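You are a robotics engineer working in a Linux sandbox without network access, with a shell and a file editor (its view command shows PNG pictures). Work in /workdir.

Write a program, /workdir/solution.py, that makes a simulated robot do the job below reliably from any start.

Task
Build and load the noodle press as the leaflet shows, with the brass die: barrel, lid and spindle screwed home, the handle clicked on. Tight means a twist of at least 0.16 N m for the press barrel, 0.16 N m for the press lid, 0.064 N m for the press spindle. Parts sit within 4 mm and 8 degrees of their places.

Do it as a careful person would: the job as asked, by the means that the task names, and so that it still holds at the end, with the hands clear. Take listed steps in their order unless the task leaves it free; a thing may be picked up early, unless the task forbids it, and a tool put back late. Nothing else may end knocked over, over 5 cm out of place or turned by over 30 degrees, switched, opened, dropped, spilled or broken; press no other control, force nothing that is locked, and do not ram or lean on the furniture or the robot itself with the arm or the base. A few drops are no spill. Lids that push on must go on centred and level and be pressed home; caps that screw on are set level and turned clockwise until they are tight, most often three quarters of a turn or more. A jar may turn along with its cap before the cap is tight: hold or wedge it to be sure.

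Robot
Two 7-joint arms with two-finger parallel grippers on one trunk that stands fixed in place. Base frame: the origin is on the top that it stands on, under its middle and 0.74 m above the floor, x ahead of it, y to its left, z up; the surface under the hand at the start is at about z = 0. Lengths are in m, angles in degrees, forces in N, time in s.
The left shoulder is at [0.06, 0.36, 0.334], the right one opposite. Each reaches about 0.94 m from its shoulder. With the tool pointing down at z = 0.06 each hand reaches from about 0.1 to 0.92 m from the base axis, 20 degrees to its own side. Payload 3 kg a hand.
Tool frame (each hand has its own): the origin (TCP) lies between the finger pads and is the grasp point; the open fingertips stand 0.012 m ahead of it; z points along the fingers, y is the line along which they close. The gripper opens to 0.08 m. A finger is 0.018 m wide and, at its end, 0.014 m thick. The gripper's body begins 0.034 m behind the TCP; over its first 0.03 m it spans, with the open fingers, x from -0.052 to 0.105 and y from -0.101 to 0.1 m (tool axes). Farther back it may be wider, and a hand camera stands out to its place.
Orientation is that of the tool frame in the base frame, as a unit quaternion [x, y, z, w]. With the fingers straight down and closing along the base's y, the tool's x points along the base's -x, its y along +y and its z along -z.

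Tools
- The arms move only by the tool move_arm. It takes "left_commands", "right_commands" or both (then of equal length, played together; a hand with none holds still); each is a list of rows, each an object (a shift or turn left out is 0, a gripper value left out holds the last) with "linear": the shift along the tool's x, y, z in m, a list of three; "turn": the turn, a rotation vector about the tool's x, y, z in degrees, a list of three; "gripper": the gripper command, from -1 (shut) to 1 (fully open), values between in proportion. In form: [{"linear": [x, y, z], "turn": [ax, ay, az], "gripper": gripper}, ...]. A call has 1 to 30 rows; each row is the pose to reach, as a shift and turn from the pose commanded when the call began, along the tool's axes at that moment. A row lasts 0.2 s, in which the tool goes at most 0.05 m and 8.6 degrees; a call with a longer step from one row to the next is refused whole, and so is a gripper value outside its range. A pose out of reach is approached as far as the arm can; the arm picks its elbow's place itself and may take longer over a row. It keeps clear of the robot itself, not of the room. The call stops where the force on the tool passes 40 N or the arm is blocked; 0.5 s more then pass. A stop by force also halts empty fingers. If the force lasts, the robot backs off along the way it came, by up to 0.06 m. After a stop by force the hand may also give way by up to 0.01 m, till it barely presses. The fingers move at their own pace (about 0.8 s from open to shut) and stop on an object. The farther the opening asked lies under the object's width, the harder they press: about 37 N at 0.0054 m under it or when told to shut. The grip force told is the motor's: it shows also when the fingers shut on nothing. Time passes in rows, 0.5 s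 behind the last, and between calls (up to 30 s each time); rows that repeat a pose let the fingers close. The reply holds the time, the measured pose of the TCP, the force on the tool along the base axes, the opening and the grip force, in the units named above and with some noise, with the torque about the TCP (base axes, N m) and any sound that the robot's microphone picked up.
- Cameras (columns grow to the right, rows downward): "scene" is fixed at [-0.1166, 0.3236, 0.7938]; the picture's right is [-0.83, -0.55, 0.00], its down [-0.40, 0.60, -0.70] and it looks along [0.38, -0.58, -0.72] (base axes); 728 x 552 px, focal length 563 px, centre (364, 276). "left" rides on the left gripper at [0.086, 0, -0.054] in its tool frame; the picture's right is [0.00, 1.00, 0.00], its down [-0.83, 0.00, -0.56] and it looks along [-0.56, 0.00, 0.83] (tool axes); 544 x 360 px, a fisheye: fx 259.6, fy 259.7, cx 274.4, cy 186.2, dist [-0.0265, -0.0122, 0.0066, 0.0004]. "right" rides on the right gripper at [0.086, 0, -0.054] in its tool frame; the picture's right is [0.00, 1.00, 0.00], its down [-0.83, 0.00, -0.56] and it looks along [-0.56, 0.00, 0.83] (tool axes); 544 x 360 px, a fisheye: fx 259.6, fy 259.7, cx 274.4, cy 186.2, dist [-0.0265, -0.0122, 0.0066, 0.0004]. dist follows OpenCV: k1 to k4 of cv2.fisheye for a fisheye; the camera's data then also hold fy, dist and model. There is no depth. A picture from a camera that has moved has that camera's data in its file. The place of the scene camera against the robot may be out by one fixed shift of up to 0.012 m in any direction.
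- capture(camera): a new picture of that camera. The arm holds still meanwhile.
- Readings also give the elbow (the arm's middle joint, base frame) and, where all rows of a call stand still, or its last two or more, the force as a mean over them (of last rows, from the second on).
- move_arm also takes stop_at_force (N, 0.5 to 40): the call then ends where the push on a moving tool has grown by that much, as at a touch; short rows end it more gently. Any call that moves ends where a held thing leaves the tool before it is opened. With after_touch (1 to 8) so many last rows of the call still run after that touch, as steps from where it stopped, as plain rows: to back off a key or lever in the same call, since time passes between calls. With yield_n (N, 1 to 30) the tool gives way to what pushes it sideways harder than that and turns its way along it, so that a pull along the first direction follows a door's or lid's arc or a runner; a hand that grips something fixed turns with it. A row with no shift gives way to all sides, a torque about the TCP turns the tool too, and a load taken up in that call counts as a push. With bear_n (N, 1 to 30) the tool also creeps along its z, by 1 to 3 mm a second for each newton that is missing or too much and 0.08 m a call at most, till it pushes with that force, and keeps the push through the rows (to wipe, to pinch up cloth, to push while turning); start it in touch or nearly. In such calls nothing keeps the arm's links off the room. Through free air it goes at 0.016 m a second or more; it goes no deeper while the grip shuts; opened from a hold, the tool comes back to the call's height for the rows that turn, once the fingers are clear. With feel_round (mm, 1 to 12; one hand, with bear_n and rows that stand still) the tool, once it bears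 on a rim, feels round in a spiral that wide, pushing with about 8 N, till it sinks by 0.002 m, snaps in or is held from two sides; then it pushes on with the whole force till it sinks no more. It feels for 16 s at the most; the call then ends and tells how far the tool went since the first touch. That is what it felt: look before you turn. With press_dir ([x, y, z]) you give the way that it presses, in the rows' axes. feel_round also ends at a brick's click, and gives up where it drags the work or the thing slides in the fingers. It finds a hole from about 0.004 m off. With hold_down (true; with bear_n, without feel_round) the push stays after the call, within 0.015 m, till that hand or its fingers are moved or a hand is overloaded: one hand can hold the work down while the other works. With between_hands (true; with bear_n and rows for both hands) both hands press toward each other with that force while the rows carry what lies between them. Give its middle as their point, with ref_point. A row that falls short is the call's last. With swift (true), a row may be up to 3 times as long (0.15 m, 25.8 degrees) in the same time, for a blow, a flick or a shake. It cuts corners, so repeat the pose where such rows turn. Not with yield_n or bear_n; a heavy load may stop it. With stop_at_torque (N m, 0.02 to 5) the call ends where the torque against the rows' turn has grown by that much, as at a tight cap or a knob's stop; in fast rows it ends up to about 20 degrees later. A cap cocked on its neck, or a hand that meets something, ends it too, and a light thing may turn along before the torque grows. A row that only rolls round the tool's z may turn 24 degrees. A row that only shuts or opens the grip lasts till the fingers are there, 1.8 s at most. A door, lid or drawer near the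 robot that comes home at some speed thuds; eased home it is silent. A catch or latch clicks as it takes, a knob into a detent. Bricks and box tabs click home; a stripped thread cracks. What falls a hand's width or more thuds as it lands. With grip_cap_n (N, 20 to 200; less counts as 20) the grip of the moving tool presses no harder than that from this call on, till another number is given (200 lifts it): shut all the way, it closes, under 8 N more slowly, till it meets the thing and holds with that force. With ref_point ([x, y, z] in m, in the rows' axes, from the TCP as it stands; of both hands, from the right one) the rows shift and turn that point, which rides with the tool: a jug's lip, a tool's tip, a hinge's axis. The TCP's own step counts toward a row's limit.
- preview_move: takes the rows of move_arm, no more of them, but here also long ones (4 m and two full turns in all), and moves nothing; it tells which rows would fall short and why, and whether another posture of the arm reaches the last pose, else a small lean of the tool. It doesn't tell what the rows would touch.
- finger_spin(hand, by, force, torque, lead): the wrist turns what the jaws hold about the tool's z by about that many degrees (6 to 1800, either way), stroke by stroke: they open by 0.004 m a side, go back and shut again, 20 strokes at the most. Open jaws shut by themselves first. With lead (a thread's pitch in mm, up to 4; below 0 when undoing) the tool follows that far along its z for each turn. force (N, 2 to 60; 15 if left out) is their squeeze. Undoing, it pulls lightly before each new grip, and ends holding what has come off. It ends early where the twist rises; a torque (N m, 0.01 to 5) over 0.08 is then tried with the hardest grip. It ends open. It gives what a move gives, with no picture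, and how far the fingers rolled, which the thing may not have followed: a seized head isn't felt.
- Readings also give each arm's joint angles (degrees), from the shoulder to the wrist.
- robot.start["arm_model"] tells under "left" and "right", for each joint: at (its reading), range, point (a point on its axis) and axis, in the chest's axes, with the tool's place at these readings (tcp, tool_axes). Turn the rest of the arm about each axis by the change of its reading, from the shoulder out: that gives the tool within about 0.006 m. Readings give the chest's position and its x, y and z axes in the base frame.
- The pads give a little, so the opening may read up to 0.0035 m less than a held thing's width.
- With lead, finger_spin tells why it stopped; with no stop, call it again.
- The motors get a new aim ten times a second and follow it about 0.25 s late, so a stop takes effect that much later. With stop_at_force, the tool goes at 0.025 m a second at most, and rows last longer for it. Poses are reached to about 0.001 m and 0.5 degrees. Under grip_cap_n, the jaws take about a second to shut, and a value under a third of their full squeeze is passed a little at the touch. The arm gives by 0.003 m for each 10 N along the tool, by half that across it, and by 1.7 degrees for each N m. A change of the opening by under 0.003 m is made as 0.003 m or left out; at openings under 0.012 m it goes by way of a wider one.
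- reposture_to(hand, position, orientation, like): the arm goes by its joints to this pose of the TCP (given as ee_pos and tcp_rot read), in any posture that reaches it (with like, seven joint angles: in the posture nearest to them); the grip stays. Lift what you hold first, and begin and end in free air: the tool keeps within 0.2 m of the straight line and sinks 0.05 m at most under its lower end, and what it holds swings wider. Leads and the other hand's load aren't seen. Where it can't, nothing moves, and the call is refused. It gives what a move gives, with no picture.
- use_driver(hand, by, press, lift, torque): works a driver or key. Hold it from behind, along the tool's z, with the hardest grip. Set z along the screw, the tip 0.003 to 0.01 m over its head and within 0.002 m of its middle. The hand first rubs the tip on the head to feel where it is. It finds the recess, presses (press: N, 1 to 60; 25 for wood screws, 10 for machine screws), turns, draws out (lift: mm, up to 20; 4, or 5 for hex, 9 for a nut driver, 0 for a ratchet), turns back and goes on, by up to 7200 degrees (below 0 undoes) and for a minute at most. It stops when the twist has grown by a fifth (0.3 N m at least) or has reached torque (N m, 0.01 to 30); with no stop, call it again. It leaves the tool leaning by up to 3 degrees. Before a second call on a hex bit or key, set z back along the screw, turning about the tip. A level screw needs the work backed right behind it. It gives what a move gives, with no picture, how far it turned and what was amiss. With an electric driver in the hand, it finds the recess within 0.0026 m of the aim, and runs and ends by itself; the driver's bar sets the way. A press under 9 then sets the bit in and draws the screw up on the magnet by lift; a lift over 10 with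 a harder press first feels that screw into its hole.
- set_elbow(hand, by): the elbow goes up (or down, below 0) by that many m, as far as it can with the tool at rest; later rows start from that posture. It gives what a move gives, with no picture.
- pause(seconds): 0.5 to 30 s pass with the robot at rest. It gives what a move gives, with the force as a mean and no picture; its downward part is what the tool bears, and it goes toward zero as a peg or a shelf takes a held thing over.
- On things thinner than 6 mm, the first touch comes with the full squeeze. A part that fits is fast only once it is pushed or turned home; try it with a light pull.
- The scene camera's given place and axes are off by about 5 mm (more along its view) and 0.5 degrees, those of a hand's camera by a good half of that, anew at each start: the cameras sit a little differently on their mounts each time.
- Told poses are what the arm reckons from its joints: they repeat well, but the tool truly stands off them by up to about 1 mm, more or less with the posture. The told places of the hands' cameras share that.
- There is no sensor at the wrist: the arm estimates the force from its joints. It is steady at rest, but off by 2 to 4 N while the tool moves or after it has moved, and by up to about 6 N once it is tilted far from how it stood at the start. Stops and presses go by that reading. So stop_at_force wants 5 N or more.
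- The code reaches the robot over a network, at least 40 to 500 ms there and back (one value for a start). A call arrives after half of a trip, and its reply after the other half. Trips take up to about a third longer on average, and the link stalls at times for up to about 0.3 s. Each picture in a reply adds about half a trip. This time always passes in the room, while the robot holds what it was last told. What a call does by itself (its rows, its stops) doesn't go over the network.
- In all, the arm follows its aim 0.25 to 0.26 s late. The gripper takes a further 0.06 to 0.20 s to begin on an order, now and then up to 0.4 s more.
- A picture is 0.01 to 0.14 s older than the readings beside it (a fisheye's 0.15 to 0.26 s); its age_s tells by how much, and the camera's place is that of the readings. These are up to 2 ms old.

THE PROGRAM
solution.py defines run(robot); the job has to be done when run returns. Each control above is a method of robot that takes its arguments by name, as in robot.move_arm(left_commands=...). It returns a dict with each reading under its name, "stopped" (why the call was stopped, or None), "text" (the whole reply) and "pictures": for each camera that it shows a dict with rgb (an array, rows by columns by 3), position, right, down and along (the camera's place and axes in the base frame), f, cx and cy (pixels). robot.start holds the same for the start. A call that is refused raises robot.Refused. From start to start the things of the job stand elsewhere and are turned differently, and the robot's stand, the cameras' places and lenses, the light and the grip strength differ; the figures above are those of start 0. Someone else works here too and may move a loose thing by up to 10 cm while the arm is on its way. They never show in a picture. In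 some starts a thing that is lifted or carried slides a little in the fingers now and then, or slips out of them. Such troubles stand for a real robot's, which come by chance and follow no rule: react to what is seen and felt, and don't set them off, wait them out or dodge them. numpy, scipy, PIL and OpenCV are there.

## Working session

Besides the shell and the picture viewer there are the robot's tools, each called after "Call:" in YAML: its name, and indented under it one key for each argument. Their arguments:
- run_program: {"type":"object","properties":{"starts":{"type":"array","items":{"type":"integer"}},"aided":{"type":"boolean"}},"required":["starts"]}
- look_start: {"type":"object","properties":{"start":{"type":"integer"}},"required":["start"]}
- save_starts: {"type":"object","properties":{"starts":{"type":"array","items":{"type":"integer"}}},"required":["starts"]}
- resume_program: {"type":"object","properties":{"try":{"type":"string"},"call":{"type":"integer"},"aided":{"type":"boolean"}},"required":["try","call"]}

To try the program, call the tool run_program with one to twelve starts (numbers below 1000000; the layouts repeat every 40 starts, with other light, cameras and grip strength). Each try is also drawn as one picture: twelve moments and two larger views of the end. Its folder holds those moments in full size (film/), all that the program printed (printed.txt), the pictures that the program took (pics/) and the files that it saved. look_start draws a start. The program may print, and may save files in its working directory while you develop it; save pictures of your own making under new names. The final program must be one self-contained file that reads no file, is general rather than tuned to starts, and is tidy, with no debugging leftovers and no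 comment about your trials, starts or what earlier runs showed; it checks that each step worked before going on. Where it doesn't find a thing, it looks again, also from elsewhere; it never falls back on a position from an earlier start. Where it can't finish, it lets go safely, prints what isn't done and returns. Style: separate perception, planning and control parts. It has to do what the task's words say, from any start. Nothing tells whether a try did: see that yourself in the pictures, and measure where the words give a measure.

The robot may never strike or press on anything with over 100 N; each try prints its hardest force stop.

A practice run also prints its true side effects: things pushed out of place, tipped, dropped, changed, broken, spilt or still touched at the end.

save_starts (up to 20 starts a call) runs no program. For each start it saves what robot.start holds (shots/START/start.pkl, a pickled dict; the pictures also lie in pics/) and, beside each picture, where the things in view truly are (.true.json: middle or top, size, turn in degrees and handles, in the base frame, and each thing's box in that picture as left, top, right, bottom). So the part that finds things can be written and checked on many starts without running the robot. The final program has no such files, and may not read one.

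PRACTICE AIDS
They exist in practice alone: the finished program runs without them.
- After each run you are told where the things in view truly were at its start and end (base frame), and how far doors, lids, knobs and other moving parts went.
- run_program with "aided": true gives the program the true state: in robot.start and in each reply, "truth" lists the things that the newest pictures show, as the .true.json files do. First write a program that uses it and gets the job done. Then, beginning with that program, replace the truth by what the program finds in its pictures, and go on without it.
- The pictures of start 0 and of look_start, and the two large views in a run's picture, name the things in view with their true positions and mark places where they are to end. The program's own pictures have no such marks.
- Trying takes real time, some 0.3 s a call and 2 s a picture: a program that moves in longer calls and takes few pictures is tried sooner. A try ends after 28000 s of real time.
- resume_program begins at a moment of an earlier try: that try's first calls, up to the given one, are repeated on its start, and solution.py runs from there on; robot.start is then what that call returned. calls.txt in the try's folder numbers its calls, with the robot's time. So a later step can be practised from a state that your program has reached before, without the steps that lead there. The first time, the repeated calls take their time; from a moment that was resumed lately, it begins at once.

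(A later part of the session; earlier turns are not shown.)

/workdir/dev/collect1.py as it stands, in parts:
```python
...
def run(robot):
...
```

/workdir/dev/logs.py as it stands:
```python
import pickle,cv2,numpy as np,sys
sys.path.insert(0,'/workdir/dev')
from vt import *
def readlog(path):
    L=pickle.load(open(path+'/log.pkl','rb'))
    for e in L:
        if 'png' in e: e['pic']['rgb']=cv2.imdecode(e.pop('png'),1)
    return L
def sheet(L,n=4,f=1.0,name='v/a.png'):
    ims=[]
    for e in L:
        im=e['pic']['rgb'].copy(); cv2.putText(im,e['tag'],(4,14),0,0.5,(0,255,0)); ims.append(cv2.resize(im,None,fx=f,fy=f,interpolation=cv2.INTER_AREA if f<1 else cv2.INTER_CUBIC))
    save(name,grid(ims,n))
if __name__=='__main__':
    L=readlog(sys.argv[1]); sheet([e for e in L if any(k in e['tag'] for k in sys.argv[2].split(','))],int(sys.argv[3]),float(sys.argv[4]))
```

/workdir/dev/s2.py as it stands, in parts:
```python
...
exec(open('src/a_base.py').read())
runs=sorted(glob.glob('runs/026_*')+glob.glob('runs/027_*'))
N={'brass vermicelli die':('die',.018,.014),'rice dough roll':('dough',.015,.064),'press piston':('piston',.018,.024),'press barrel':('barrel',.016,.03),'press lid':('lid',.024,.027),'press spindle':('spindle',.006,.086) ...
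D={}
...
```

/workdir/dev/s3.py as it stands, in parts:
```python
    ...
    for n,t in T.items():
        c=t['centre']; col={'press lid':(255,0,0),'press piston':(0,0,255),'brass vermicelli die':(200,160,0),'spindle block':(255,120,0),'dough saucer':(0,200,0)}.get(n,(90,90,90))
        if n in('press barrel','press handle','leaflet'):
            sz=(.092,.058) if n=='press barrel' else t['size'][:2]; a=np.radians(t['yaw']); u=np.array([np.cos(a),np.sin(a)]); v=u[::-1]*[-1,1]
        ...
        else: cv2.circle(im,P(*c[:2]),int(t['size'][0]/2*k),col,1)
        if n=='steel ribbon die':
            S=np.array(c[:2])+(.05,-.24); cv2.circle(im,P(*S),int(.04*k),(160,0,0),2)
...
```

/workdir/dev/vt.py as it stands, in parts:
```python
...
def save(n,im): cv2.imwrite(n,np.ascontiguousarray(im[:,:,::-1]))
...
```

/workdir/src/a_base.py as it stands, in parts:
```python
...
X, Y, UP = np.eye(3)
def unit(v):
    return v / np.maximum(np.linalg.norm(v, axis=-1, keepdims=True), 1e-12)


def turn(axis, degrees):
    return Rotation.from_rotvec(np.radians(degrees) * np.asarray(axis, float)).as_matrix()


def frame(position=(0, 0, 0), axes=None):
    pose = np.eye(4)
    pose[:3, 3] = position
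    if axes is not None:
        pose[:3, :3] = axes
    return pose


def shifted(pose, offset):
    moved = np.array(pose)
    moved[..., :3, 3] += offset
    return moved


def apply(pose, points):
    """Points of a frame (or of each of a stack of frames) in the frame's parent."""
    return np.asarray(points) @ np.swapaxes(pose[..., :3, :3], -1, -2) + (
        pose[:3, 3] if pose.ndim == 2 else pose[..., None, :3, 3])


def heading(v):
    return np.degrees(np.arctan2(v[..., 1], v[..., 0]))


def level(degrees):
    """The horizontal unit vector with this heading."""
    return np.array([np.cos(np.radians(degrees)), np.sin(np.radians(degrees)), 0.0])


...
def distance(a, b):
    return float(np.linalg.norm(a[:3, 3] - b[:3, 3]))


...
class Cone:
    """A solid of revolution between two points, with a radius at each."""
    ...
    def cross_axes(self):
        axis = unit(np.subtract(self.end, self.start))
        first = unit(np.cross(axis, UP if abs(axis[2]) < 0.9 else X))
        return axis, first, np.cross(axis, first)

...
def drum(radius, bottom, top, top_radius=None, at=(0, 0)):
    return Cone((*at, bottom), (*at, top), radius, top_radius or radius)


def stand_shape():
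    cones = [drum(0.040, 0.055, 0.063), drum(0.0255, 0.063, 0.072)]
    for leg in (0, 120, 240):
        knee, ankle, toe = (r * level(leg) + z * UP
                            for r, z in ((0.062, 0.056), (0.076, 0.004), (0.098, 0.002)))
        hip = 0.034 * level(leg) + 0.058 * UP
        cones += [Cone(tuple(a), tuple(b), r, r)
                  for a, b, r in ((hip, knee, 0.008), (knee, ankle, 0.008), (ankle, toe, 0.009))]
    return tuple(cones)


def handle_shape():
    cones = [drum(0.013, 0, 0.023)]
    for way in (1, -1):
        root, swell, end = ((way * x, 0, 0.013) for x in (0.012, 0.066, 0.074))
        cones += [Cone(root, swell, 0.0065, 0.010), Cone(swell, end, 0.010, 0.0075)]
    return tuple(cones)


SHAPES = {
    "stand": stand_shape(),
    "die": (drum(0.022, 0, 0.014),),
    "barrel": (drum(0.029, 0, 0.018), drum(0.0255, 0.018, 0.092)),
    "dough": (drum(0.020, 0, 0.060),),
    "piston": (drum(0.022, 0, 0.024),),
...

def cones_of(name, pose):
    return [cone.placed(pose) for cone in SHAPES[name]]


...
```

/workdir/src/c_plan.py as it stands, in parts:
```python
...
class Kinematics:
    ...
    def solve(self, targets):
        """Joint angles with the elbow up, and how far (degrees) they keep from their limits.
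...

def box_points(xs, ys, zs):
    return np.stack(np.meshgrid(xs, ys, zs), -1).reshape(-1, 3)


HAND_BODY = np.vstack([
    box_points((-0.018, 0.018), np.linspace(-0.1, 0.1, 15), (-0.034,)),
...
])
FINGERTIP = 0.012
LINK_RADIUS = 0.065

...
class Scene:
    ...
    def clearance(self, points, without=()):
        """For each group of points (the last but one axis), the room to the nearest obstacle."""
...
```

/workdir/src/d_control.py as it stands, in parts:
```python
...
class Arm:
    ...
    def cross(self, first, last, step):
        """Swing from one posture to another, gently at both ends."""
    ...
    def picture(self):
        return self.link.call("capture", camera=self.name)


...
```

View /workdir/v/a.png

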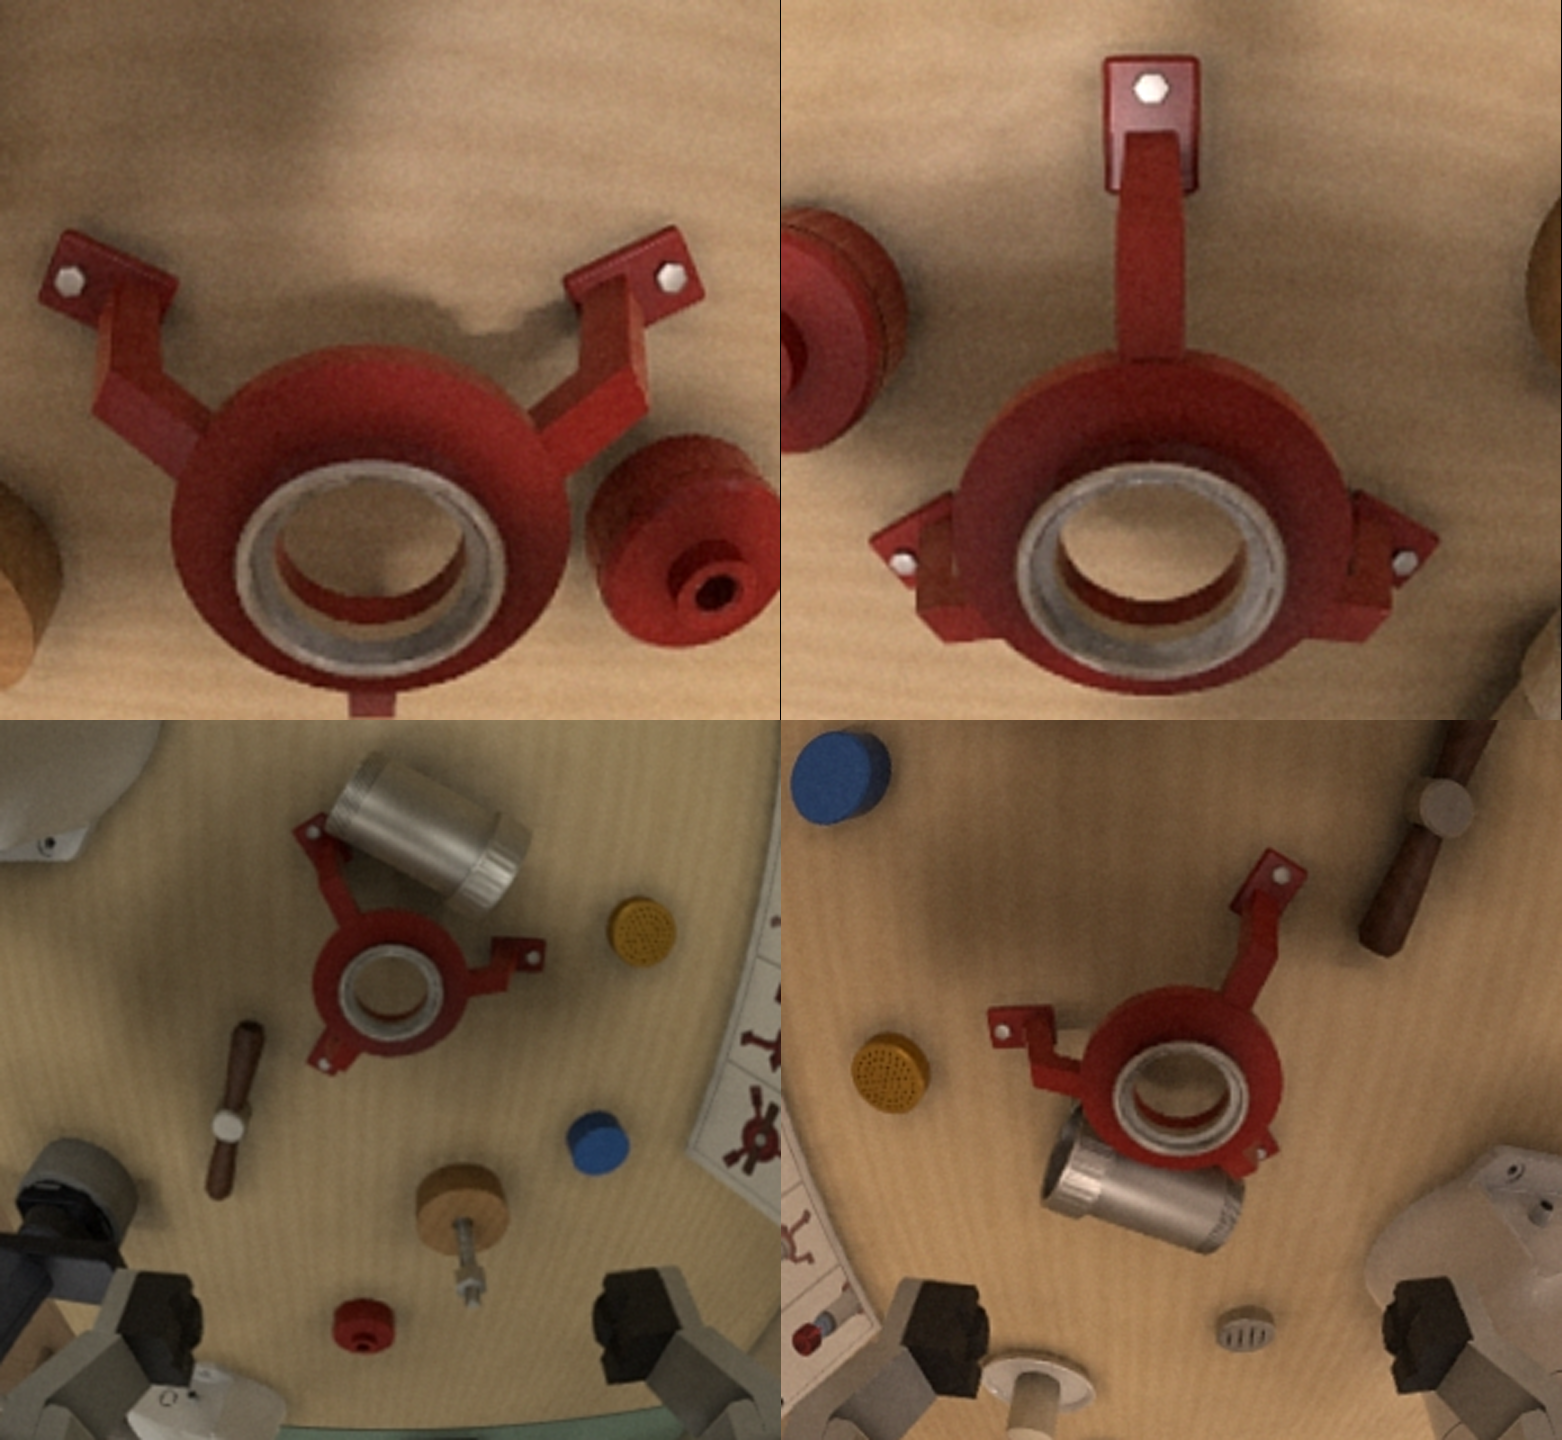

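```bash
cd /workdir; cat > src/b1_view.py <<'E'

# =============================================================================================
# Perception
# =============================================================================================

# A colour is a stretch of the plane (log red/green, log blue/green), measured from the colour of
# the table's wood, which takes out the camera's colour cast: its two ends and its half width.
COLOURS = {
    "wood": ((-0.01, 0.015), (0.02, -0.03), 0.045),
    "red": ((0.40, 0.18), (1.20, 0.05), 0.20),
    "blue": ((-0.28, 0.45), (-0.65, 0.80), 0.16),
    "brass": ((0.12, -0.38), (0.18, -0.95), 0.13),
    "steel": ((-0.06, 0.11), (-0.16, 0.27), 0.06),
    "cream": ((-0.05, 0.06), (-0.08, 0.12), 0.035),
    "walnut": ((0.13, 0.08), (0.24, -0.02), 0.06),
    "beech": ((0.09, -0.07), (0.16, -0.20), 0.055),
}


class Eye:
    """What has been learnt about one hand camera: its true mounting, and its colour cast."""

    def __init__(self):
        self.mount = np.eye(4)
        self.wood = np.zeros(2, np.float32)


class View:
    """One picture of a hand camera."""

    def __init__(self, picture, eye, tool, gap):
        axes = np.stack([picture["right"], picture["down"], picture["along"]], axis=1)
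        self.told = frame(picture["position"], Rotation.from_matrix(axes).as_matrix())
        self.eye, self.tool, self.gap = eye, tool, gap
        self.focal = np.array([picture["f"], picture["fy"]])
        self.centre = np.array([picture["cx"], picture["cy"]])
        self.lens = np.append(picture["dist"][::-1], 1.0)
        rgb = cv2.GaussianBlur(picture["rgb"].astype(np.float32), (0, 0), 0.7)
        self.chroma = np.log((rgb[..., ::2] + 6) / (rgb[..., 1:2] + 6))
        tone = np.log(rgb + 25)
        self.tone = np.dstack([tone.mean(axis=2), 2.5 * (tone[..., ::2] - tone[..., 1:2])])
        self.free = self.unobstructed()

    @property
    def camera(self):
        return self.told @ self.eye.mount

    def project(self, points, camera=None):
        camera = self.camera if camera is None else camera
        local = (points - camera[:3, 3]) @ camera[:3, :3]
        off_axis = np.hypot(local[..., :1], local[..., 1:2]) + 1e-12
        angle = np.minimum(np.arctan2(off_axis, local[..., 2:]), 1.5)
        bent = angle * np.polyval(self.lens, angle ** 2)
        return self.centre + self.focal * bent * local[..., :2] / off_axis

    def cover(self, clouds, spare=0):
        """A mask of the pixels that convex bodies, given as clouds of points, take up."""
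        mask = np.zeros(self.chroma.shape[:2], np.uint8)
        for cloud in clouds:
            hull = cv2.convexHull(self.project(cloud).round().astype(np.int32))
            cv2.fillConvexPoly(mask, hull, 1)
        return cv2.dilate(mask, np.ones((2 * spare + 1,) * 2, np.uint8))

    def unobstructed(self):
        """1 where the picture shows the room, 0 where it shows the hand or the lens's rim."""
        rows, columns = np.indices(self.chroma.shape[:2])
        inside = np.hypot(columns - self.centre[0], rows - self.centre[1]) < 0.99 * self.focal[0]
        bodies = [apply(self.tool, body) for body in finger_bodies(self.gap)]
        bodies += [apply(self.tool, box_points((-0.02, 0.021), (y, y + 0.02), (-0.033, -0.05)))
                   for y in np.arange(-0.1, 0.09, 0.02)]
        return (inside & (self.cover(bodies, spare=3) == 0)).astype(np.float32)

    def likeness(self, chroma, colours):
        """From 0 to 1, how well these chroma values suit any of the named colours."""
        best = 0.0
        for colour in colours:
            start, end, width = (np.array(value, np.float32) for value in COLOURS[colour])
            offset, span = chroma - self.eye.wood - start, end - start
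            along = np.clip(offset @ span / (span @ span), 0, 1)
            miss = np.linalg.norm(offset - along[..., None] * span, axis=-1)
            best = np.maximum(best, np.clip(2 - 1.5 * miss / width, 0, 1))
        return best


def sample(image, pixels):
    """The image's values at an array of pixel positions; 0 outside it."""
    grid = pixels.reshape(-1, pixels.shape[-2], 2).astype(np.float32)
    return cv2.remap(image, grid, None, cv2.INTER_LINEAR).reshape(pixels.shape[:-1] + image.shape[2:])


def outline(cones, viewpoint):
    """Points on the rims and flanks of cones as seen from a viewpoint, and the way they run."""
    points, tangents = [], []
    for cone in cones:
        axis, first, second = cone.cross_axes()
        start, end = np.array(cone.start), np.array(cone.end)
        for middle, radius in ((start, cone.start_radius), (end, cone.end_radius)):
            phi = np.linspace(0, 2 * np.pi, max(12, int(radius * 2000)), endpoint=False)[:, None]
            spokes = np.cos(phi) * first + np.sin(phi) * second
            points.append(middle + radius * spokes)
            tangents.append(np.cross(axis, spokes))
        length, along = np.linalg.norm(end - start), (viewpoint - start) @ axis
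        outward = viewpoint - start - along * axis
        radius = cone.start_radius + (cone.end_radius - cone.start_radius) * along / length
        if length > 0.005 and np.linalg.norm(outward) > abs(radius):
            spread = np.degrees(np.arccos(radius / np.linalg.norm(outward)))
            shares = np.linspace(0, 1, int(length / 0.003) + 2)[1:-1, None]
            for spoke in (turn(axis, way * spread) @ unit(outward) for way in (1, -1)):
                foot, head = start + cone.start_radius * spoke, end + cone.end_radius * spoke
                points.append(foot + shares * (head - foot))
                tangents.append(np.tile(unit(head - foot), (len(shares), 1)))
    return np.vstack(points), np.vstack(tangents)


def in_sight(points, viewpoint, cones):
    """Which points no cone hides from the viewpoint."""
    reach = np.array([0.3, 1, 2, 3.5, 5, 7, 10, 14, 19, 25, 32, 40, 50, 62, 76, 92]) / 1000
    rays = points[:, None] + reach[:, None] * unit(viewpoint - points)[:, None]
    return np.all([cone.clearance(rays).min(axis=1) > -0.0002 for cone in cones], axis=0)


class Edges:
    """The edges that a view shows near the outline of a thing at a supposed pose."""

    def __init__(self, view, name, pose, reach, others=()):
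        self.view = view
        viewpoint = apply(np.linalg.inv(pose), view.camera[:3, 3])
        points, tangents = outline(LOOKS[name].lines or SHAPES[name], viewpoint)
        pixels = view.project(apply(pose, points))
        along = unit(view.project(apply(pose, points + 1e-4 * tangents)) - pixels)
        seen = in_sight(apply(pose, points), view.camera[:3, 3], cones_of(name, pose) + list(others))
        seen &= sample(view.free, pixels) > 0.99
        self.points, self.pixels, along = points[seen], pixels[seen], along[seen]
        self.normals = along[:, ::-1] * (1, -1)
        self.offsets = self.weights = np.zeros((0, 5))
        if seen.any():
            self.search(along, reach, LOOKS[name].colours)

    def search(self, along, reach, colours):
        """Note the strongest steps across the outline that have the thing's colour on a side."""
        steps = np.arange(-np.ceil(reach) - 3, np.ceil(reach) + 3.1, 0.5)
        lines = self.pixels[:, None] + steps[:, None] * self.normals[:, None]
        strips = lines + np.array([-1.5, 0, 1.5])[:, None, None, None] * along[:, None]
        tone = sample(self.view.tone, strips).mean(axis=0)
        own = self.view.likeness(sample(self.view.chroma, strips).mean(axis=0), colours)
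        free = sample(self.view.free, lines)
        slope = np.linalg.norm(tone[:, 4:] - tone[:, :-4], axis=-1)
        before, peak, after = slope[:, 2:-4], slope[:, 3:-3], slope[:, 4:-2]
        weights = peak ** 2 / (peak ** 2 + 0.09 ** 2) * ((peak > before) & (peak >= after))
        weights *= (0.15 + 0.85 * np.maximum(own[:, 10:], own[:, :-10])) * free[:, 5:-5]
        offsets = steps[5:-5] + 0.25 * (before - after) / np.minimum(before - 2 * peak + after, -1e-9)
        best = np.argsort(-weights, axis=1)[:, :5]
        self.offsets = np.take_along_axis(offsets, best, 1)
        self.weights = np.take_along_axis(weights, best, 1)

    def shifts(self, pose, mount=None):
        """How far each outline point moves across the outline if the thing is at `pose`."""
        camera = None if mount is None else self.view.told @ mount
        return np.sum((self.view.project(apply(pose, self.points), camera) - self.pixels)
                      * self.normals, axis=1)


def align(edges, shifts_at, count, search):
    """The `count` unknowns, each about -1 to 1, that lay the outlines onto the edges.

    With `search`, all their combinations are tried first; then the nearest edges pull.
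    Returns the unknowns and the share of the outline that lies on an edge.
    """
    offsets = np.vstack([each.offsets for each in edges])
    weights = np.vstack([each.weights for each in edges])
    values = np.zeros(count)
    if len(offsets) < 12:
        return values, 0.0
    slopes = np.stack([shifts_at(0.01 * way) - shifts_at(values) for way in np.eye(count)], 1) * 100
    blur = 2.0
    if search:
        ticks = np.linspace(-1, 1, int(min(3000 ** (1 / count), 25)) | 1)
        trials = np.stack(np.meshgrid(*[ticks] * count), -1).reshape(-1, count)
        blur = max(1.0, 0.6 * (ticks[1] - ticks[0]) * np.median(np.linalg.norm(slopes, axis=1)))
        bins = np.arange(-40, 41) * blur / 2
        pull = np.max(weights[..., None] * np.exp(-0.5 * ((offsets[..., None] - bins) / blur) ** 2), 1)
        index = np.clip(np.rint(trials @ slopes.T * 2 / blur).astype(int) + 40, 0, 80)
        scores = pull[np.arange(len(pull)), index].mean(axis=1)
        values = trials[np.argmax(scores * (1 - 0.03 * np.sum(trials ** 2, axis=1)))]
    rows = np.arange(len(offsets))
    for width in np.geomspace(blur, 0.8, 7):
        misses = offsets - shifts_at(values)[:, None]
        pulls = weights * np.exp(-0.5 * (misses / width) ** 2)
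        best = np.argmax(pulls, axis=1)
        weighted = slopes.T * pulls[rows, best]
        values = values + np.linalg.solve(weighted @ slopes + 4 * np.eye(count),
                                          weighted @ misses[rows, best] - 4 * values)
    misses = offsets - shifts_at(values)[:, None]
    return values, float(np.max(weights * np.exp(-0.5 * (misses / 1.2) ** 2), axis=1).mean())


def refine(name, pose, views, shifts, turns=(), pivot=None, others=()):
    """Fit a thing's outline to views.  Returns its pose and the share of the outline found.

    It may move by up to each of the vectors `shifts`, and turn about `pivot` by up to each of
    the rotation vectors `turns`.
    """
    shifts, turns = np.reshape(shifts, (-1, 3)), np.reshape(turns, (-1, 3))
    pivot = pose[:3, 3] if pivot is None else pivot
    support = 0.0
    for scale in (1.0, 0.3):
        def placed(values, start=pose):
            shift, rotation = np.split(scale * values, [len(shifts)])
            return frame(pivot + shift @ shifts, turn(rotation @ turns, 1)) @ frame(-pivot) @ start

        sweep = scale * (np.linalg.norm(shifts, axis=1).max() * 1.3 + 0.001 * np.abs(turns).sum())
        edges = [Edges(view, name, pose, 2 + min(sweep * view.focal[0] / distance(view.camera, pose), 30),
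                       others) for view in views]
        values, support = align(
            edges, lambda values: np.concatenate([each.shifts(placed(values)) for each in edges]),
            len(shifts) + len(turns), search=True)
        pose = placed(values)
    return pose, support


def calibrate(eye, stand, views):
    """Find a camera's true mounting from its views of the stand.  Returns the stand's pose."""
    poses = [refine("stand", stand, [view], 0.008 * view.camera[:3, :3].T)[0] for view in views]
    support = 0.0
    for _ in range(3):
        def unknowns(values, mount=eye.mount, pose=stand):
            return (mount @ frame(0.004 * values[:3], turn(values[3:6], 0.6)),
                    shifted(pose, (*0.01 * values[6:8], 0.001 * values[8]))
                    @ frame(axes=turn(UP, 2 * values[9])))

        def shifts_at(values):
            mount, pose = unknowns(values)
            return np.concatenate([each.shifts(pose, mount) for each in edges])

        edges = [Edges(view, "stand", pose, 3) for view, pose in zip(views, poses)]
        start = least_squares(lambda values: np.append(shifts_at(values), 2 * values), np.zeros(10)).x
        values, support = align(edges, lambda values: shifts_at(start + values), 10, search=False)
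        eye.mount, stand = unknowns(start + values)
        poses = [stand] * len(views)
    return stand, support
E
python3 - <<'E'
import re
s=open('/workdir/src/a_base.py').read()
s=s.replace('''def cones_of(name, pose):''','''def ring(radius, height, at=(0, 0)):
    return drum(radius, height - 0.0001, height, at=at)


@dataclass(frozen=True)
class Look:
    """How a thing looks: its colours, and the cones whose edges show, if not its whole shape."""
    colours: tuple
    lines: tuple = ()


LOOKS = {
    "stand": Look(("red",), (drum(0.040, 0.055, 0.063), ring(0.0255, 0.072),
                             *(ring(0.004, 0.007, 0.09 * level(leg)[:2]) for leg in (0, 120, 240)))),
    "die": Look(("brass",)),
    "barrel": Look(("steel",)),
    "dough": Look(("cream",)),
    "piston": Look(("blue",)),
    "lid": Look(("red",)),
    "spindle": Look(("steel",)),
    "handle": Look(("walnut", "steel")),
    "saucer": Look(("steel",)),
    "block": Look(("beech",)),
}


def box_points(xs, ys, zs):
    return np.stack(np.meshgrid(xs, ys, zs), -1).reshape(-1, 3)


FINGERTIP = 0.012


def finger_bodies(opening):
    """The corners of the convex pieces of both fingers, in the tool's frame."""
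    pad = box_points((-0.009, 0.009), (0.0, 0.014), (FINGERTIP, -0.008))
    shank = np.vstack([box_points((-0.010, 0.010), (0.003, 0.017), (-0.004,)),
                       box_points((-0.011, 0.011), (0.014, 0.028), (-0.016, -0.034))])
    return [(body + opening / 2 * Y) * (1, side, 1) for body in (pad, shank) for side in (1, -1)]


def cones_of(name, pose):''')
open('/workdir/src/a_base.py','w').write(s)
s=open('/workdir/src/c_plan.py').read()
s=s.replace('''def box_points(xs, ys, zs):
    return np.stack(np.meshgrid(xs, ys, zs), -1).reshape(-1, 3)


''','').replace('FINGERTIP = 0.012\n','')
open('/workdir/src/c_plan.py','w').write(s)
E
cat > dev/env.py <<'E'
import sys,glob,time,pickle,os
sys.path.insert(0,'/workdir/dev')
from logs import readlog,save,grid
exec(''.join(open(f).read() for f in sorted(glob.glob('/workdir/src/*.py'))))
np.set_printoptions(precision=4,suppress=True,linewidth=170)
RUNS=sorted(glob.glob('runs/026_*')+glob.glob('runs/027_*'))
NAMES={'brass vermicelli die':'die','rice dough roll':'dough','press piston':'piston','press barrel':'barrel','press lid':'lid','press spindle':'spindle','press handle':'handle','dough saucer':'saucer','spindle block':'block','steel ribbon die':'ribbon','leaflet':'leaflet'}
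HT=dict(die=.014,dough=.06,piston=.024,barrel=.092,lid=.037,spindle=.1,handle=.023,saucer=.014,block=.03,ribbon=.014,leaflet=.265)
def true_pose(n,t):
    R=turn(UP,t['yaw'])@turn(Y,t['tilt']) if t['tilt']>45 else turn(UP,t['yaw'])
    return frame(np.array(t['centre'])-R[:,2]*HT[n]/2,R)
def truth(es):
    T={}
    for e in es:
        for t in e['truth']:
            if t['name'] in NAMES: T[NAMES[t['name']]]=true_pose(NAMES[t['name']],t)
    if 'ribbon' in T: T['stand']=frame((T['ribbon'][0,3]+.05,T['ribbon'][1,3]-.24,0))
    return T
def mkview(e,eyes):
    v=View(e['pic'],eyes[e['arm']],e['tool'],e['gap']); v.rgb=e['pic']['rgb']; v.tag=e['tag']; return v
def set_wood(eyes,L):
    for a,eye in eyes.items():
        vs=[mkview(e,eyes) for e in L if e['tag']=='survey' and e['arm']==a]
        G=box_points(np.linspace(.15,.5,30),np.linspace(-.6,.5,80),(0,))
        eye.wood=np.median(np.vstack([sample(v.chroma,v.project(G))[sample(v.free,v.project(G))>.99] for v in vs]),0)
def overlay(v,items,f=3,box=None,pad=25,size=None):
    im=cv2.resize(v.rgb,None,fx=f,fy=f,interpolation=cv2.INTER_CUBIC); allp=[]
    im=np.clip(im*(110/max(np.median(v.rgb),60)),0,255).astype(np.uint8)
    cs,_=cv2.findContours(cv2.resize(v.free,None,fx=f,fy=f).round().astype(np.uint8),cv2.RETR_LIST,cv2.CHAIN_APPROX_NONE); cv2.drawContours(im,cs,-1,(255,0,255),1)
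    for j,(n,pose) in enumerate(items):
        E=Edges(v,n,pose,3); allp.append(E.pixels)
        for u,w in E.pixels: cv2.circle(im,(int(round((u+.5)*f-.5)),int(round((w+.5)*f-.5))),1,[(0,255,0),(0,255,255),(255,255,0)][j%3],-1)
    if size:
        c=(allp[0].mean(0) if len(allp[0]) else np.array([272,180]))*f; im=cv2.getRectSubPix(im,(size,size),tuple(map(float,c)))
    cv2.putText(im,v.tag,(3,13),0,.45,(255,255,255))
    return im
E
cat > dev/p1.py <<'E'
from env import *
ims=[]
for r in RUNS:
    L=readlog(r); eyes={a:Eye() for a in('left','right')}; set_wood(eyes,L); T=truth(L[:8])
    for a in eyes:
        vs=[mkview(e,eyes) for e in L if e['tag']=='stand' and e['arm']==a]
        if len(vs)<3: print(r,a,len(vs)); continue
        t=time.time(); S,q=calibrate(eyes[a],T['stand'],vs)
        print(r[-8:],a[0],len(vs),'q %.2f'%q,((S[:3,3]-T['stand'][:3,3])*1000).round(1),round(heading(S[:3,0]),1),(eyes[a].mount[:3,3]*1000).round(1),Rotation.from_matrix(eyes[a].mount[:3,:3]).as_rotvec(degrees=True).round(2),'%.1fs'%(time.time()-t))
        if r.endswith('t3'): ims+=[overlay(v,[('stand',S)],3,size=760) for v in vs[:2]]
save('v/a.png',grid(ims,2))
E
python3 dev/p1.py
```

```text
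6_start1 l 5 q 0.77 [-0.7 -0.9 -0.1] -0.0 [-3.3  1.5 -3.5] [-0.21  0.09 -0.26] 0.3s
6_start1 r 5 q 0.82 [-0.3 -0.4  0.4] 0.0 [4.2 0.9 6.6] [ 0.18 -0.01 -0.  ] 0.2s
6_start2 l 5 q 0.77 [ 1.9 -0.1 -0.1] -0.1 [-0.3 -0.8 -2.8] [-0.24  0.29  0.16] 0.2s
runs/026_start2 right 1
_start10 l 5 q 0.72 [-1.8  0.6 -0.1] 0.1 [-1.   1.9  0.4] [-0.28  0.17  0.54] 0.2s
_start10 r 5 q 0.72 [-0.5  0.1 -0.3] -0.0 [ 3.3  5.3 -1.6] [-0.14  0.17  0.17] 0.2s
_start11 l 5 q 0.79 [ 1.  1. -0.] 0.1 [-1.7  3.3  4.9] [-0.21  0.08  0.39] 0.2s
_start11 r 5 q 0.83 [ 1.2  0.9 -0.1] -0.0 [-0.7 -0.7 -2. ] [-0.1   0.12  0.15] 0.3s
_start14 l 5 q 0.82 [-1.8 -0.2  0. ] -0.2 [ 0.9 -1.9 -0.3] [-0.15  0.48  0.09] 0.2s
runs/027_start14 right 1
runs/027_start19 left 1
_start19 r 4 q 0.79 [ 0.4 -0.3 -0. ] -0.0 [-3.1 -1.1 -2.9] [-0.2   0.29  0.17] 0.2s
7_start3 l 5 q 0.80 [-1.9  0.6  0.1] -0.0 [-0.3  3.1  3.3] [-0.23  0.11  0.04] 0.3s
7_start3 r 5 q 0.82 [-0.5 -0.  -0.2] -0.1 [ 0.4 -0.5 -4.8] [ 0.26  0.19 -0.39] 0.2s
7_start4 l 5 q 0.79 [ 0.6 -0.6 -0.4] -0.1 [ 0.3  4.3 -2.9] [ 0.02  0.14 -0.17] 0.3s
7_start4 r 5 q 0.82 [ 0.2 -0.8  0.2] -0.1 [-3.4 -2.8  2.5] [ 0.09  0.35 -0.04] 0.2s
7_start5 l 5 q 0.68 [-0.9 -1.4  0. ] 0.0 [ 0.9 -0.7  1.4] [ 0.5   0.19 -0.3 ] 0.2s
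7_start5 r 5 q 0.81 [-0.4 -0.5 -0.2] -0.1 [-0.8  0.3 -3.3] [-0.1   0.38 -0.13] 0.2s
7_start6 l 5 q 0.75 [ 1.5  0.7 -0.1] -0.0 [ 0.   2.3 -2.3] [ 0.11  0.35 -0.29] 0.2s
7_start6 r 5 q 0.65 [ 0.  -0.3  0.2] -0.4 [2.3 2.3 1. ] [ 0.26  0.22 -0.25] 0.2s
7_start7 l 5 q 0.66 [-1.2  0.9  0.3] 0.0 [-2.3 -0.9  4.2] [ 0.   -0.09  0.18] 0.2s
7_start7 r 5 q 0.69 [-0.7  0.4 -0.2] -0.2 [-0.3  3.9 -0.2] [-0.22  0.64 -0.85] 0.2s
7_start9 l 5 q 0.79 [ 0.6 -0.9 -0. ] 0.1 [0.8 5.9 2. ] [-0.23 -0.04  0.11] 0.2s
7_start9 r 5 q 0.74 [ 0.4 -0.3 -0.4] -0.0 [-1.2  2.9 -5.5] [ 0.1   0.3  -0.16] 0.2s
```

View /workdir/v/a.png

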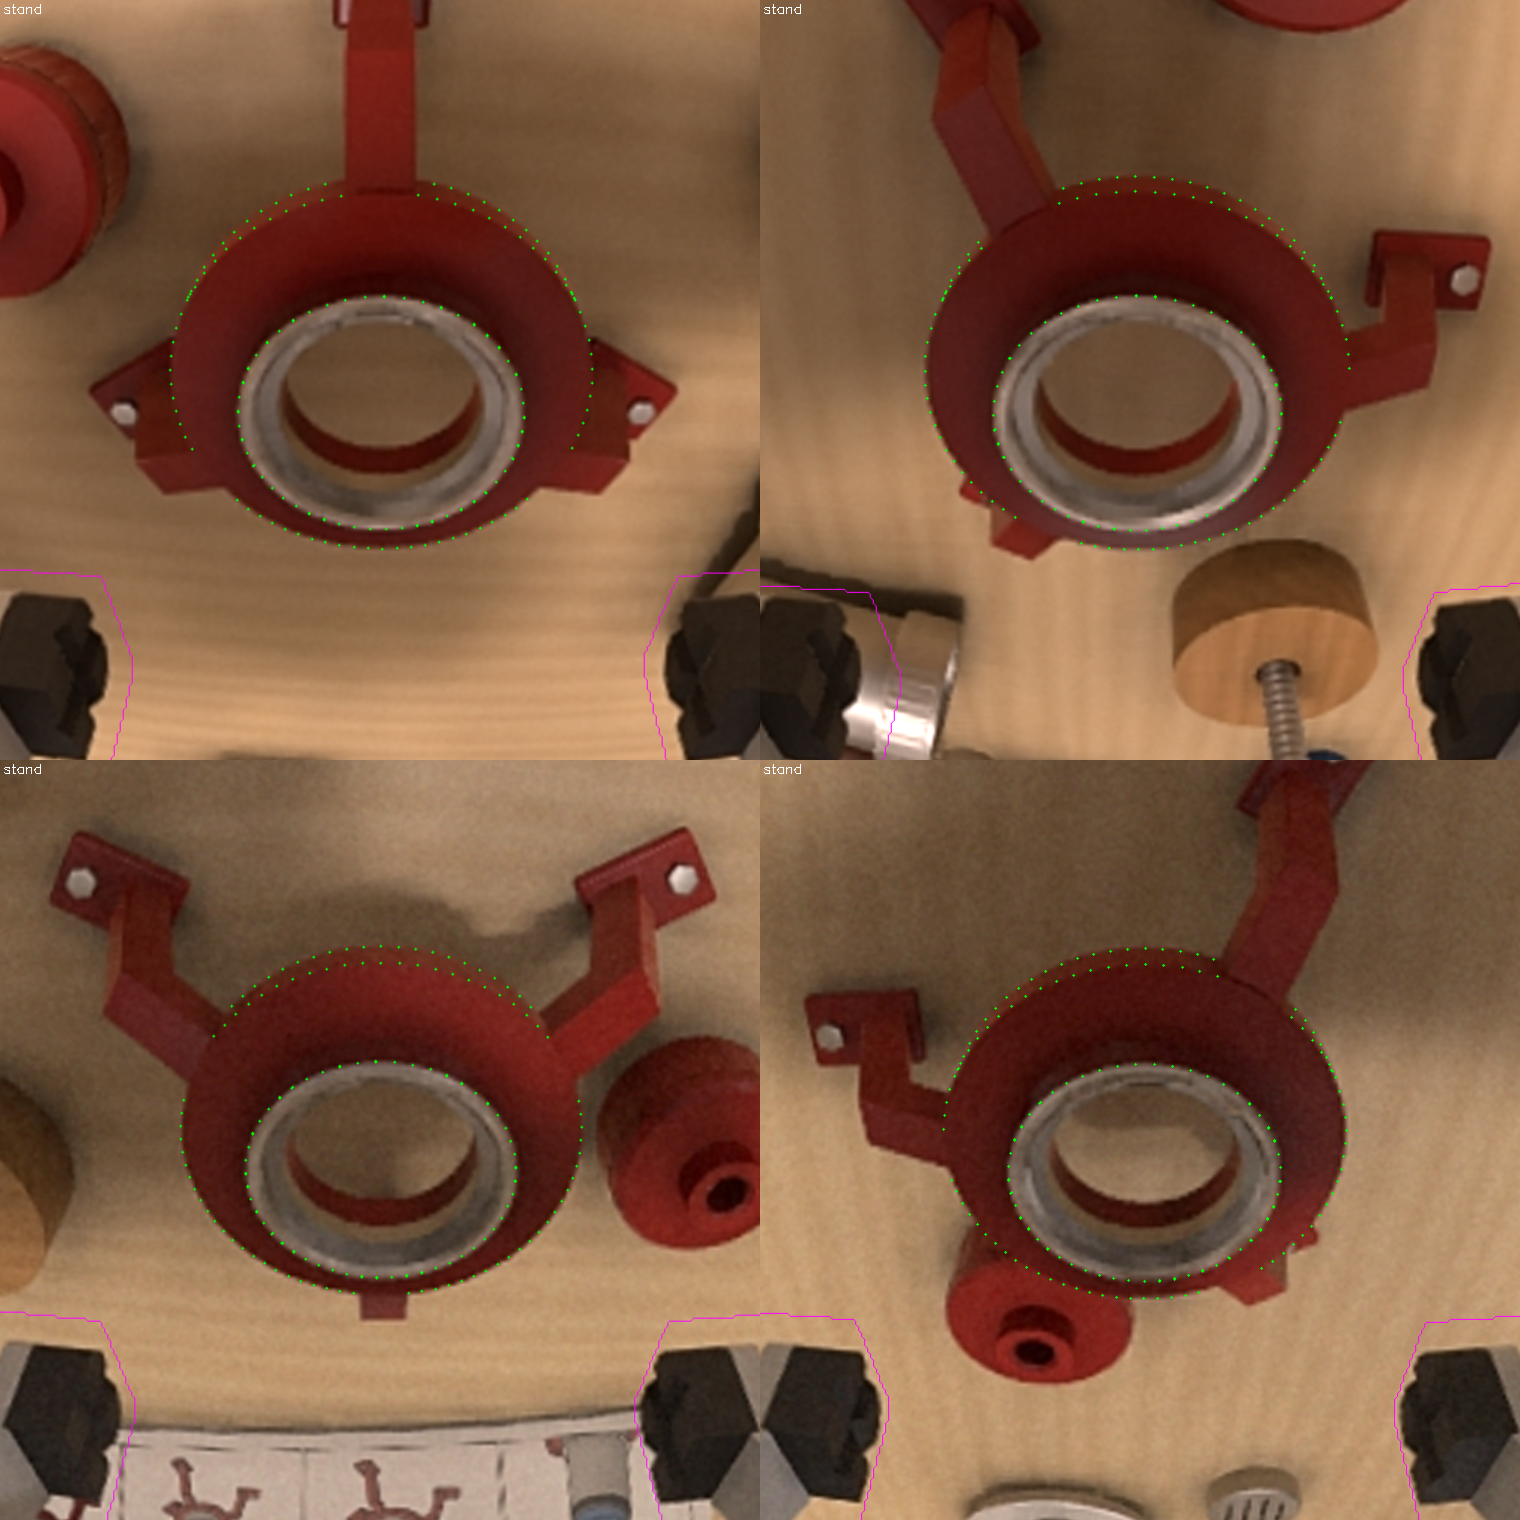

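```bash
cd /workdir; cat >> dev/env.py <<'E'
def prepared(r):
    L=readlog(r); eyes={a:Eye() for a in('left','right')}; set_wood(eyes,L); T=truth(L[:8]); S={}
    for a in eyes:
        vs=[mkview(e,eyes) for e in L if e['tag']=='stand' and e['arm']==a]
        if len(vs)>=3: S[a]=calibrate(eyes[a],T['stand'],vs)[0]
    return L,eyes,T,S
def ortho(v,o,u,w,n,res,tick=0.01):
    a=(np.arange(n)-n/2+.5)*res; P=o+a[None,:,None]*u+a[:,None,None]*w
    im=np.clip(sample(v.rgb,v.project(P))*1.5,0,255).astype(np.uint8)
    for k in range(-20,21):
        for j in range(-20,21): cv2.circle(im,(int(n/2+k*tick/res),int(n/2+j*tick/res)),1 if (k or j) else 3,(0,255,255),-1)
    return im
E
cat > dev/p2.py <<'E'
from env import *
L,eyes,T,S=prepared('runs/027_start3')
vs=[mkview(e,eyes) for e in L if e['tag']=='stand' and e['arm']=='right']; s=S['right'][:3,3]
ims=[ortho(vs[3],s+(.08,0,.005),Y*-1,-X,500,.0002),ortho(vs[3],s+(.05,0,.061),-Y,-X,500,.0002),ortho(vs[1],s+(.06,.006,.03),X,-UP,500,.0002)]
e=[e for e in L if e['tag']=='hover barrel'][0]; v=mkview(e,eyes); d=level(240); s=S['left'][:3,3]
n=np.cross(UP,d); n*=np.sign(n@(v.camera[:3,3]-s))
ims+=[ortho(v,s+d*.06+n*.006+.03*UP,d,-UP,500,.0002),ortho(v,s+d*.08+.005*UP,d,np.cross(d,UP),500,.0002)]
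ims+=[ortho(vs[0],S['right'][:3,3]+level(240)*.08+.005*UP,level(240),np.cross(d,UP),500,.0002)]
save('v/a.png',grid(ims,3))
E
python3 dev/p2.py
```

```text
(no output)
```

View /workdir/v/a.png

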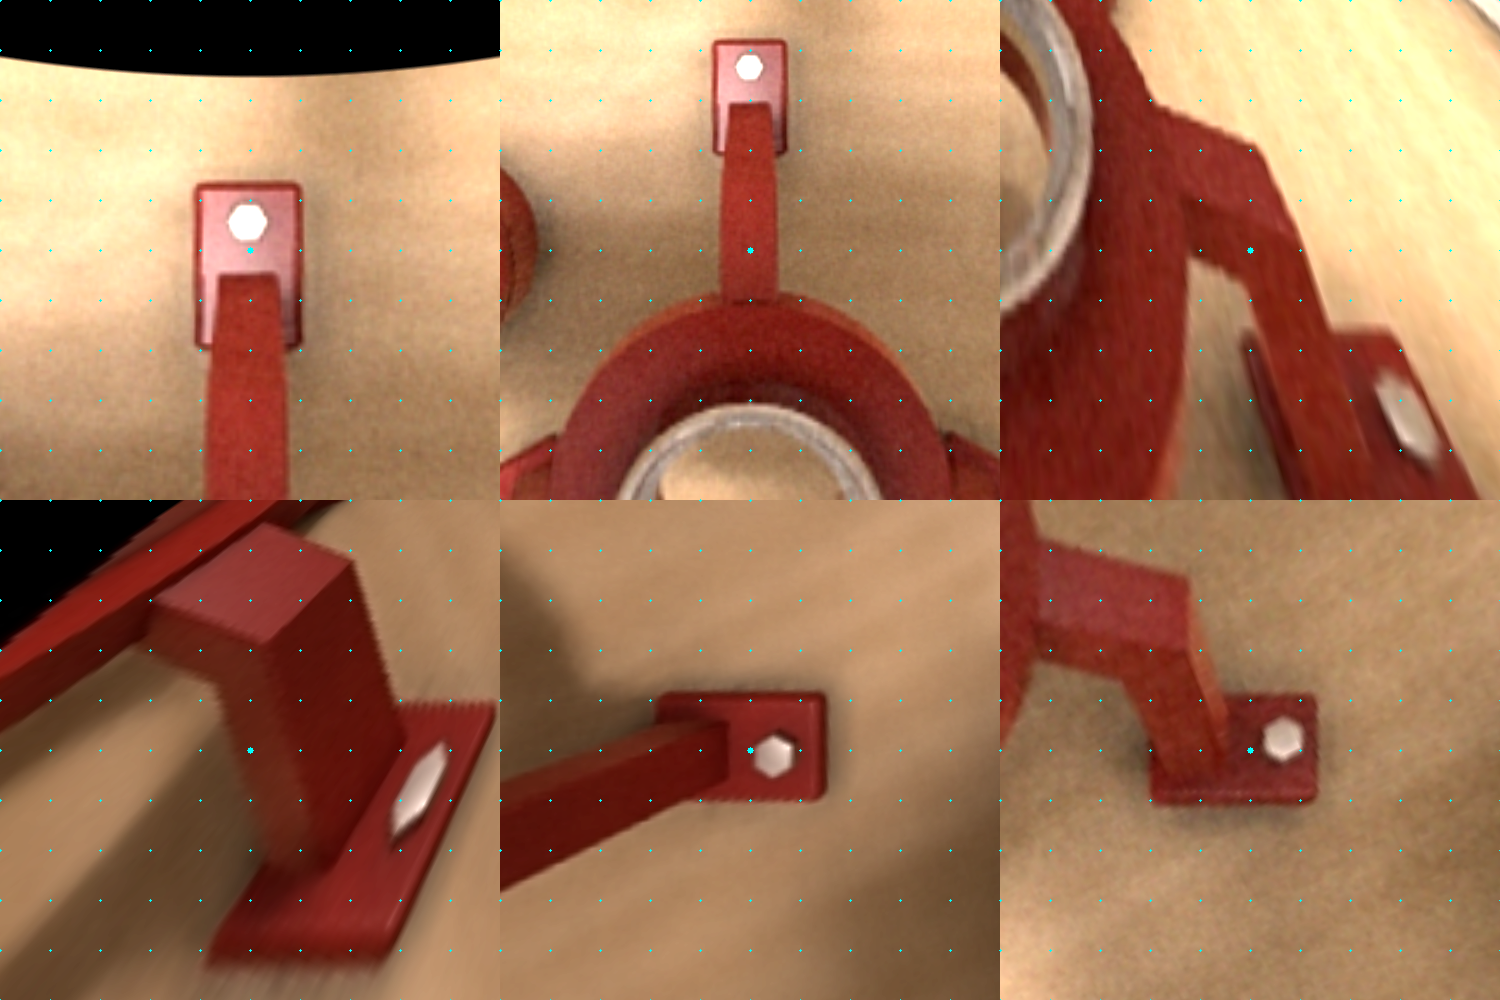

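```bash
cd /workdir; python3 - <<'E'
s=open('/workdir/src/a_base.py').read()
a=s.index('def stand_shape'); b=s.index('def handle_shape')
s=s[:a]+'''LEGS = (0, 120, 240)


def stand_shape():
    cones = [drum(0.040, 0.055, 0.063), drum(0.0255, 0.063, 0.072)]
    for leg in LEGS:
        hip, knee, ankle = (tuple(r * level(leg) + z * UP)
                            for r, z in ((0.036, 0.056), (0.058, 0.049), (0.071, 0.004)))
        cones += [Cone(hip, knee, 0.007, 0.007), Cone(knee, ankle, 0.007, 0.007),
                  drum(0.017, 0, 0.005, at=0.078 * level(leg)[:2])]
    return tuple(cones)


'''+s[b:]
s=s.replace("ring(0.004, 0.007, 0.09 * level(leg)[:2]) for leg in (0, 120, 240)","ring(0.004, 0.008, 0.086 * level(leg)[:2]) for leg in LEGS")
open('/workdir/src/a_base.py','w').write(s)
E
cat > dev/p3.py <<'E'
from env import *
ims=[]
L,eyes,T,S=prepared(sys.argv[1])
for n in sys.argv[2].split(','):
    src={'saucer':'dough','block':'spindle'}.get(n,n)
    es=[e for e in L if e['tag'] in('hover '+src,'grip '+src)]
    for e in es:
        v=mkview(e,eyes); t=truth([e])[n]
        p,q=refine(n,t,[v],[.004*X,.004*Y],[4*UP] if n in('barrel','handle') else [],pivot=apply(t,HT[n]/2*UP))
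        print(n,e['tag'],((p-t)[:3,3]*1000).round(1),round(q,2)); ims.append(overlay(v,[(n,p)],3,size=500))
save('v/a.png',grid(ims,4))
E
python3 dev/p3.py runs/027_start10 die,barrel,dough,saucer,piston,lid,spindle,block,handle
```

```text
die hover die [-2.3  0.2  0. ] 0.64
die grip die [-1.4 -0.1  0. ] 0.58
barrel hover barrel [0.6 3.2 0. ] 0.31
barrel grip barrel [0.3 4.6 0. ] 0.4
dough hover dough [-0.7  1.5  0. ] 0.34
dough grip dough [1.6 2.3 0. ] 0.28
saucer hover dough [-0.7 -0.6  0. ] 0.74
saucer grip dough [-1.  -0.3  0. ] 0.72
piston hover piston [-1.2  1.2  0. ] 0.56
piston grip piston [-1.7  1.7  0. ] 0.39
lid hover lid [-2.  -0.2  0. ] 0.51
lid grip lid [-2.8 -0.7  0. ] 0.37
spindle hover spindle [-0.7 -0.7  0. ] 0.28
spindle grip spindle [-0.4 -2.8  0. ] 0.22
block hover spindle [-0.9  0.8  0. ] 0.66
block grip spindle [-1.2  0.4  0. ] 0.66
handle hover handle [-1.1  1.3 -0. ] 0.26
handle grip handle [-0.9  2.7  0. ] 0.16
```

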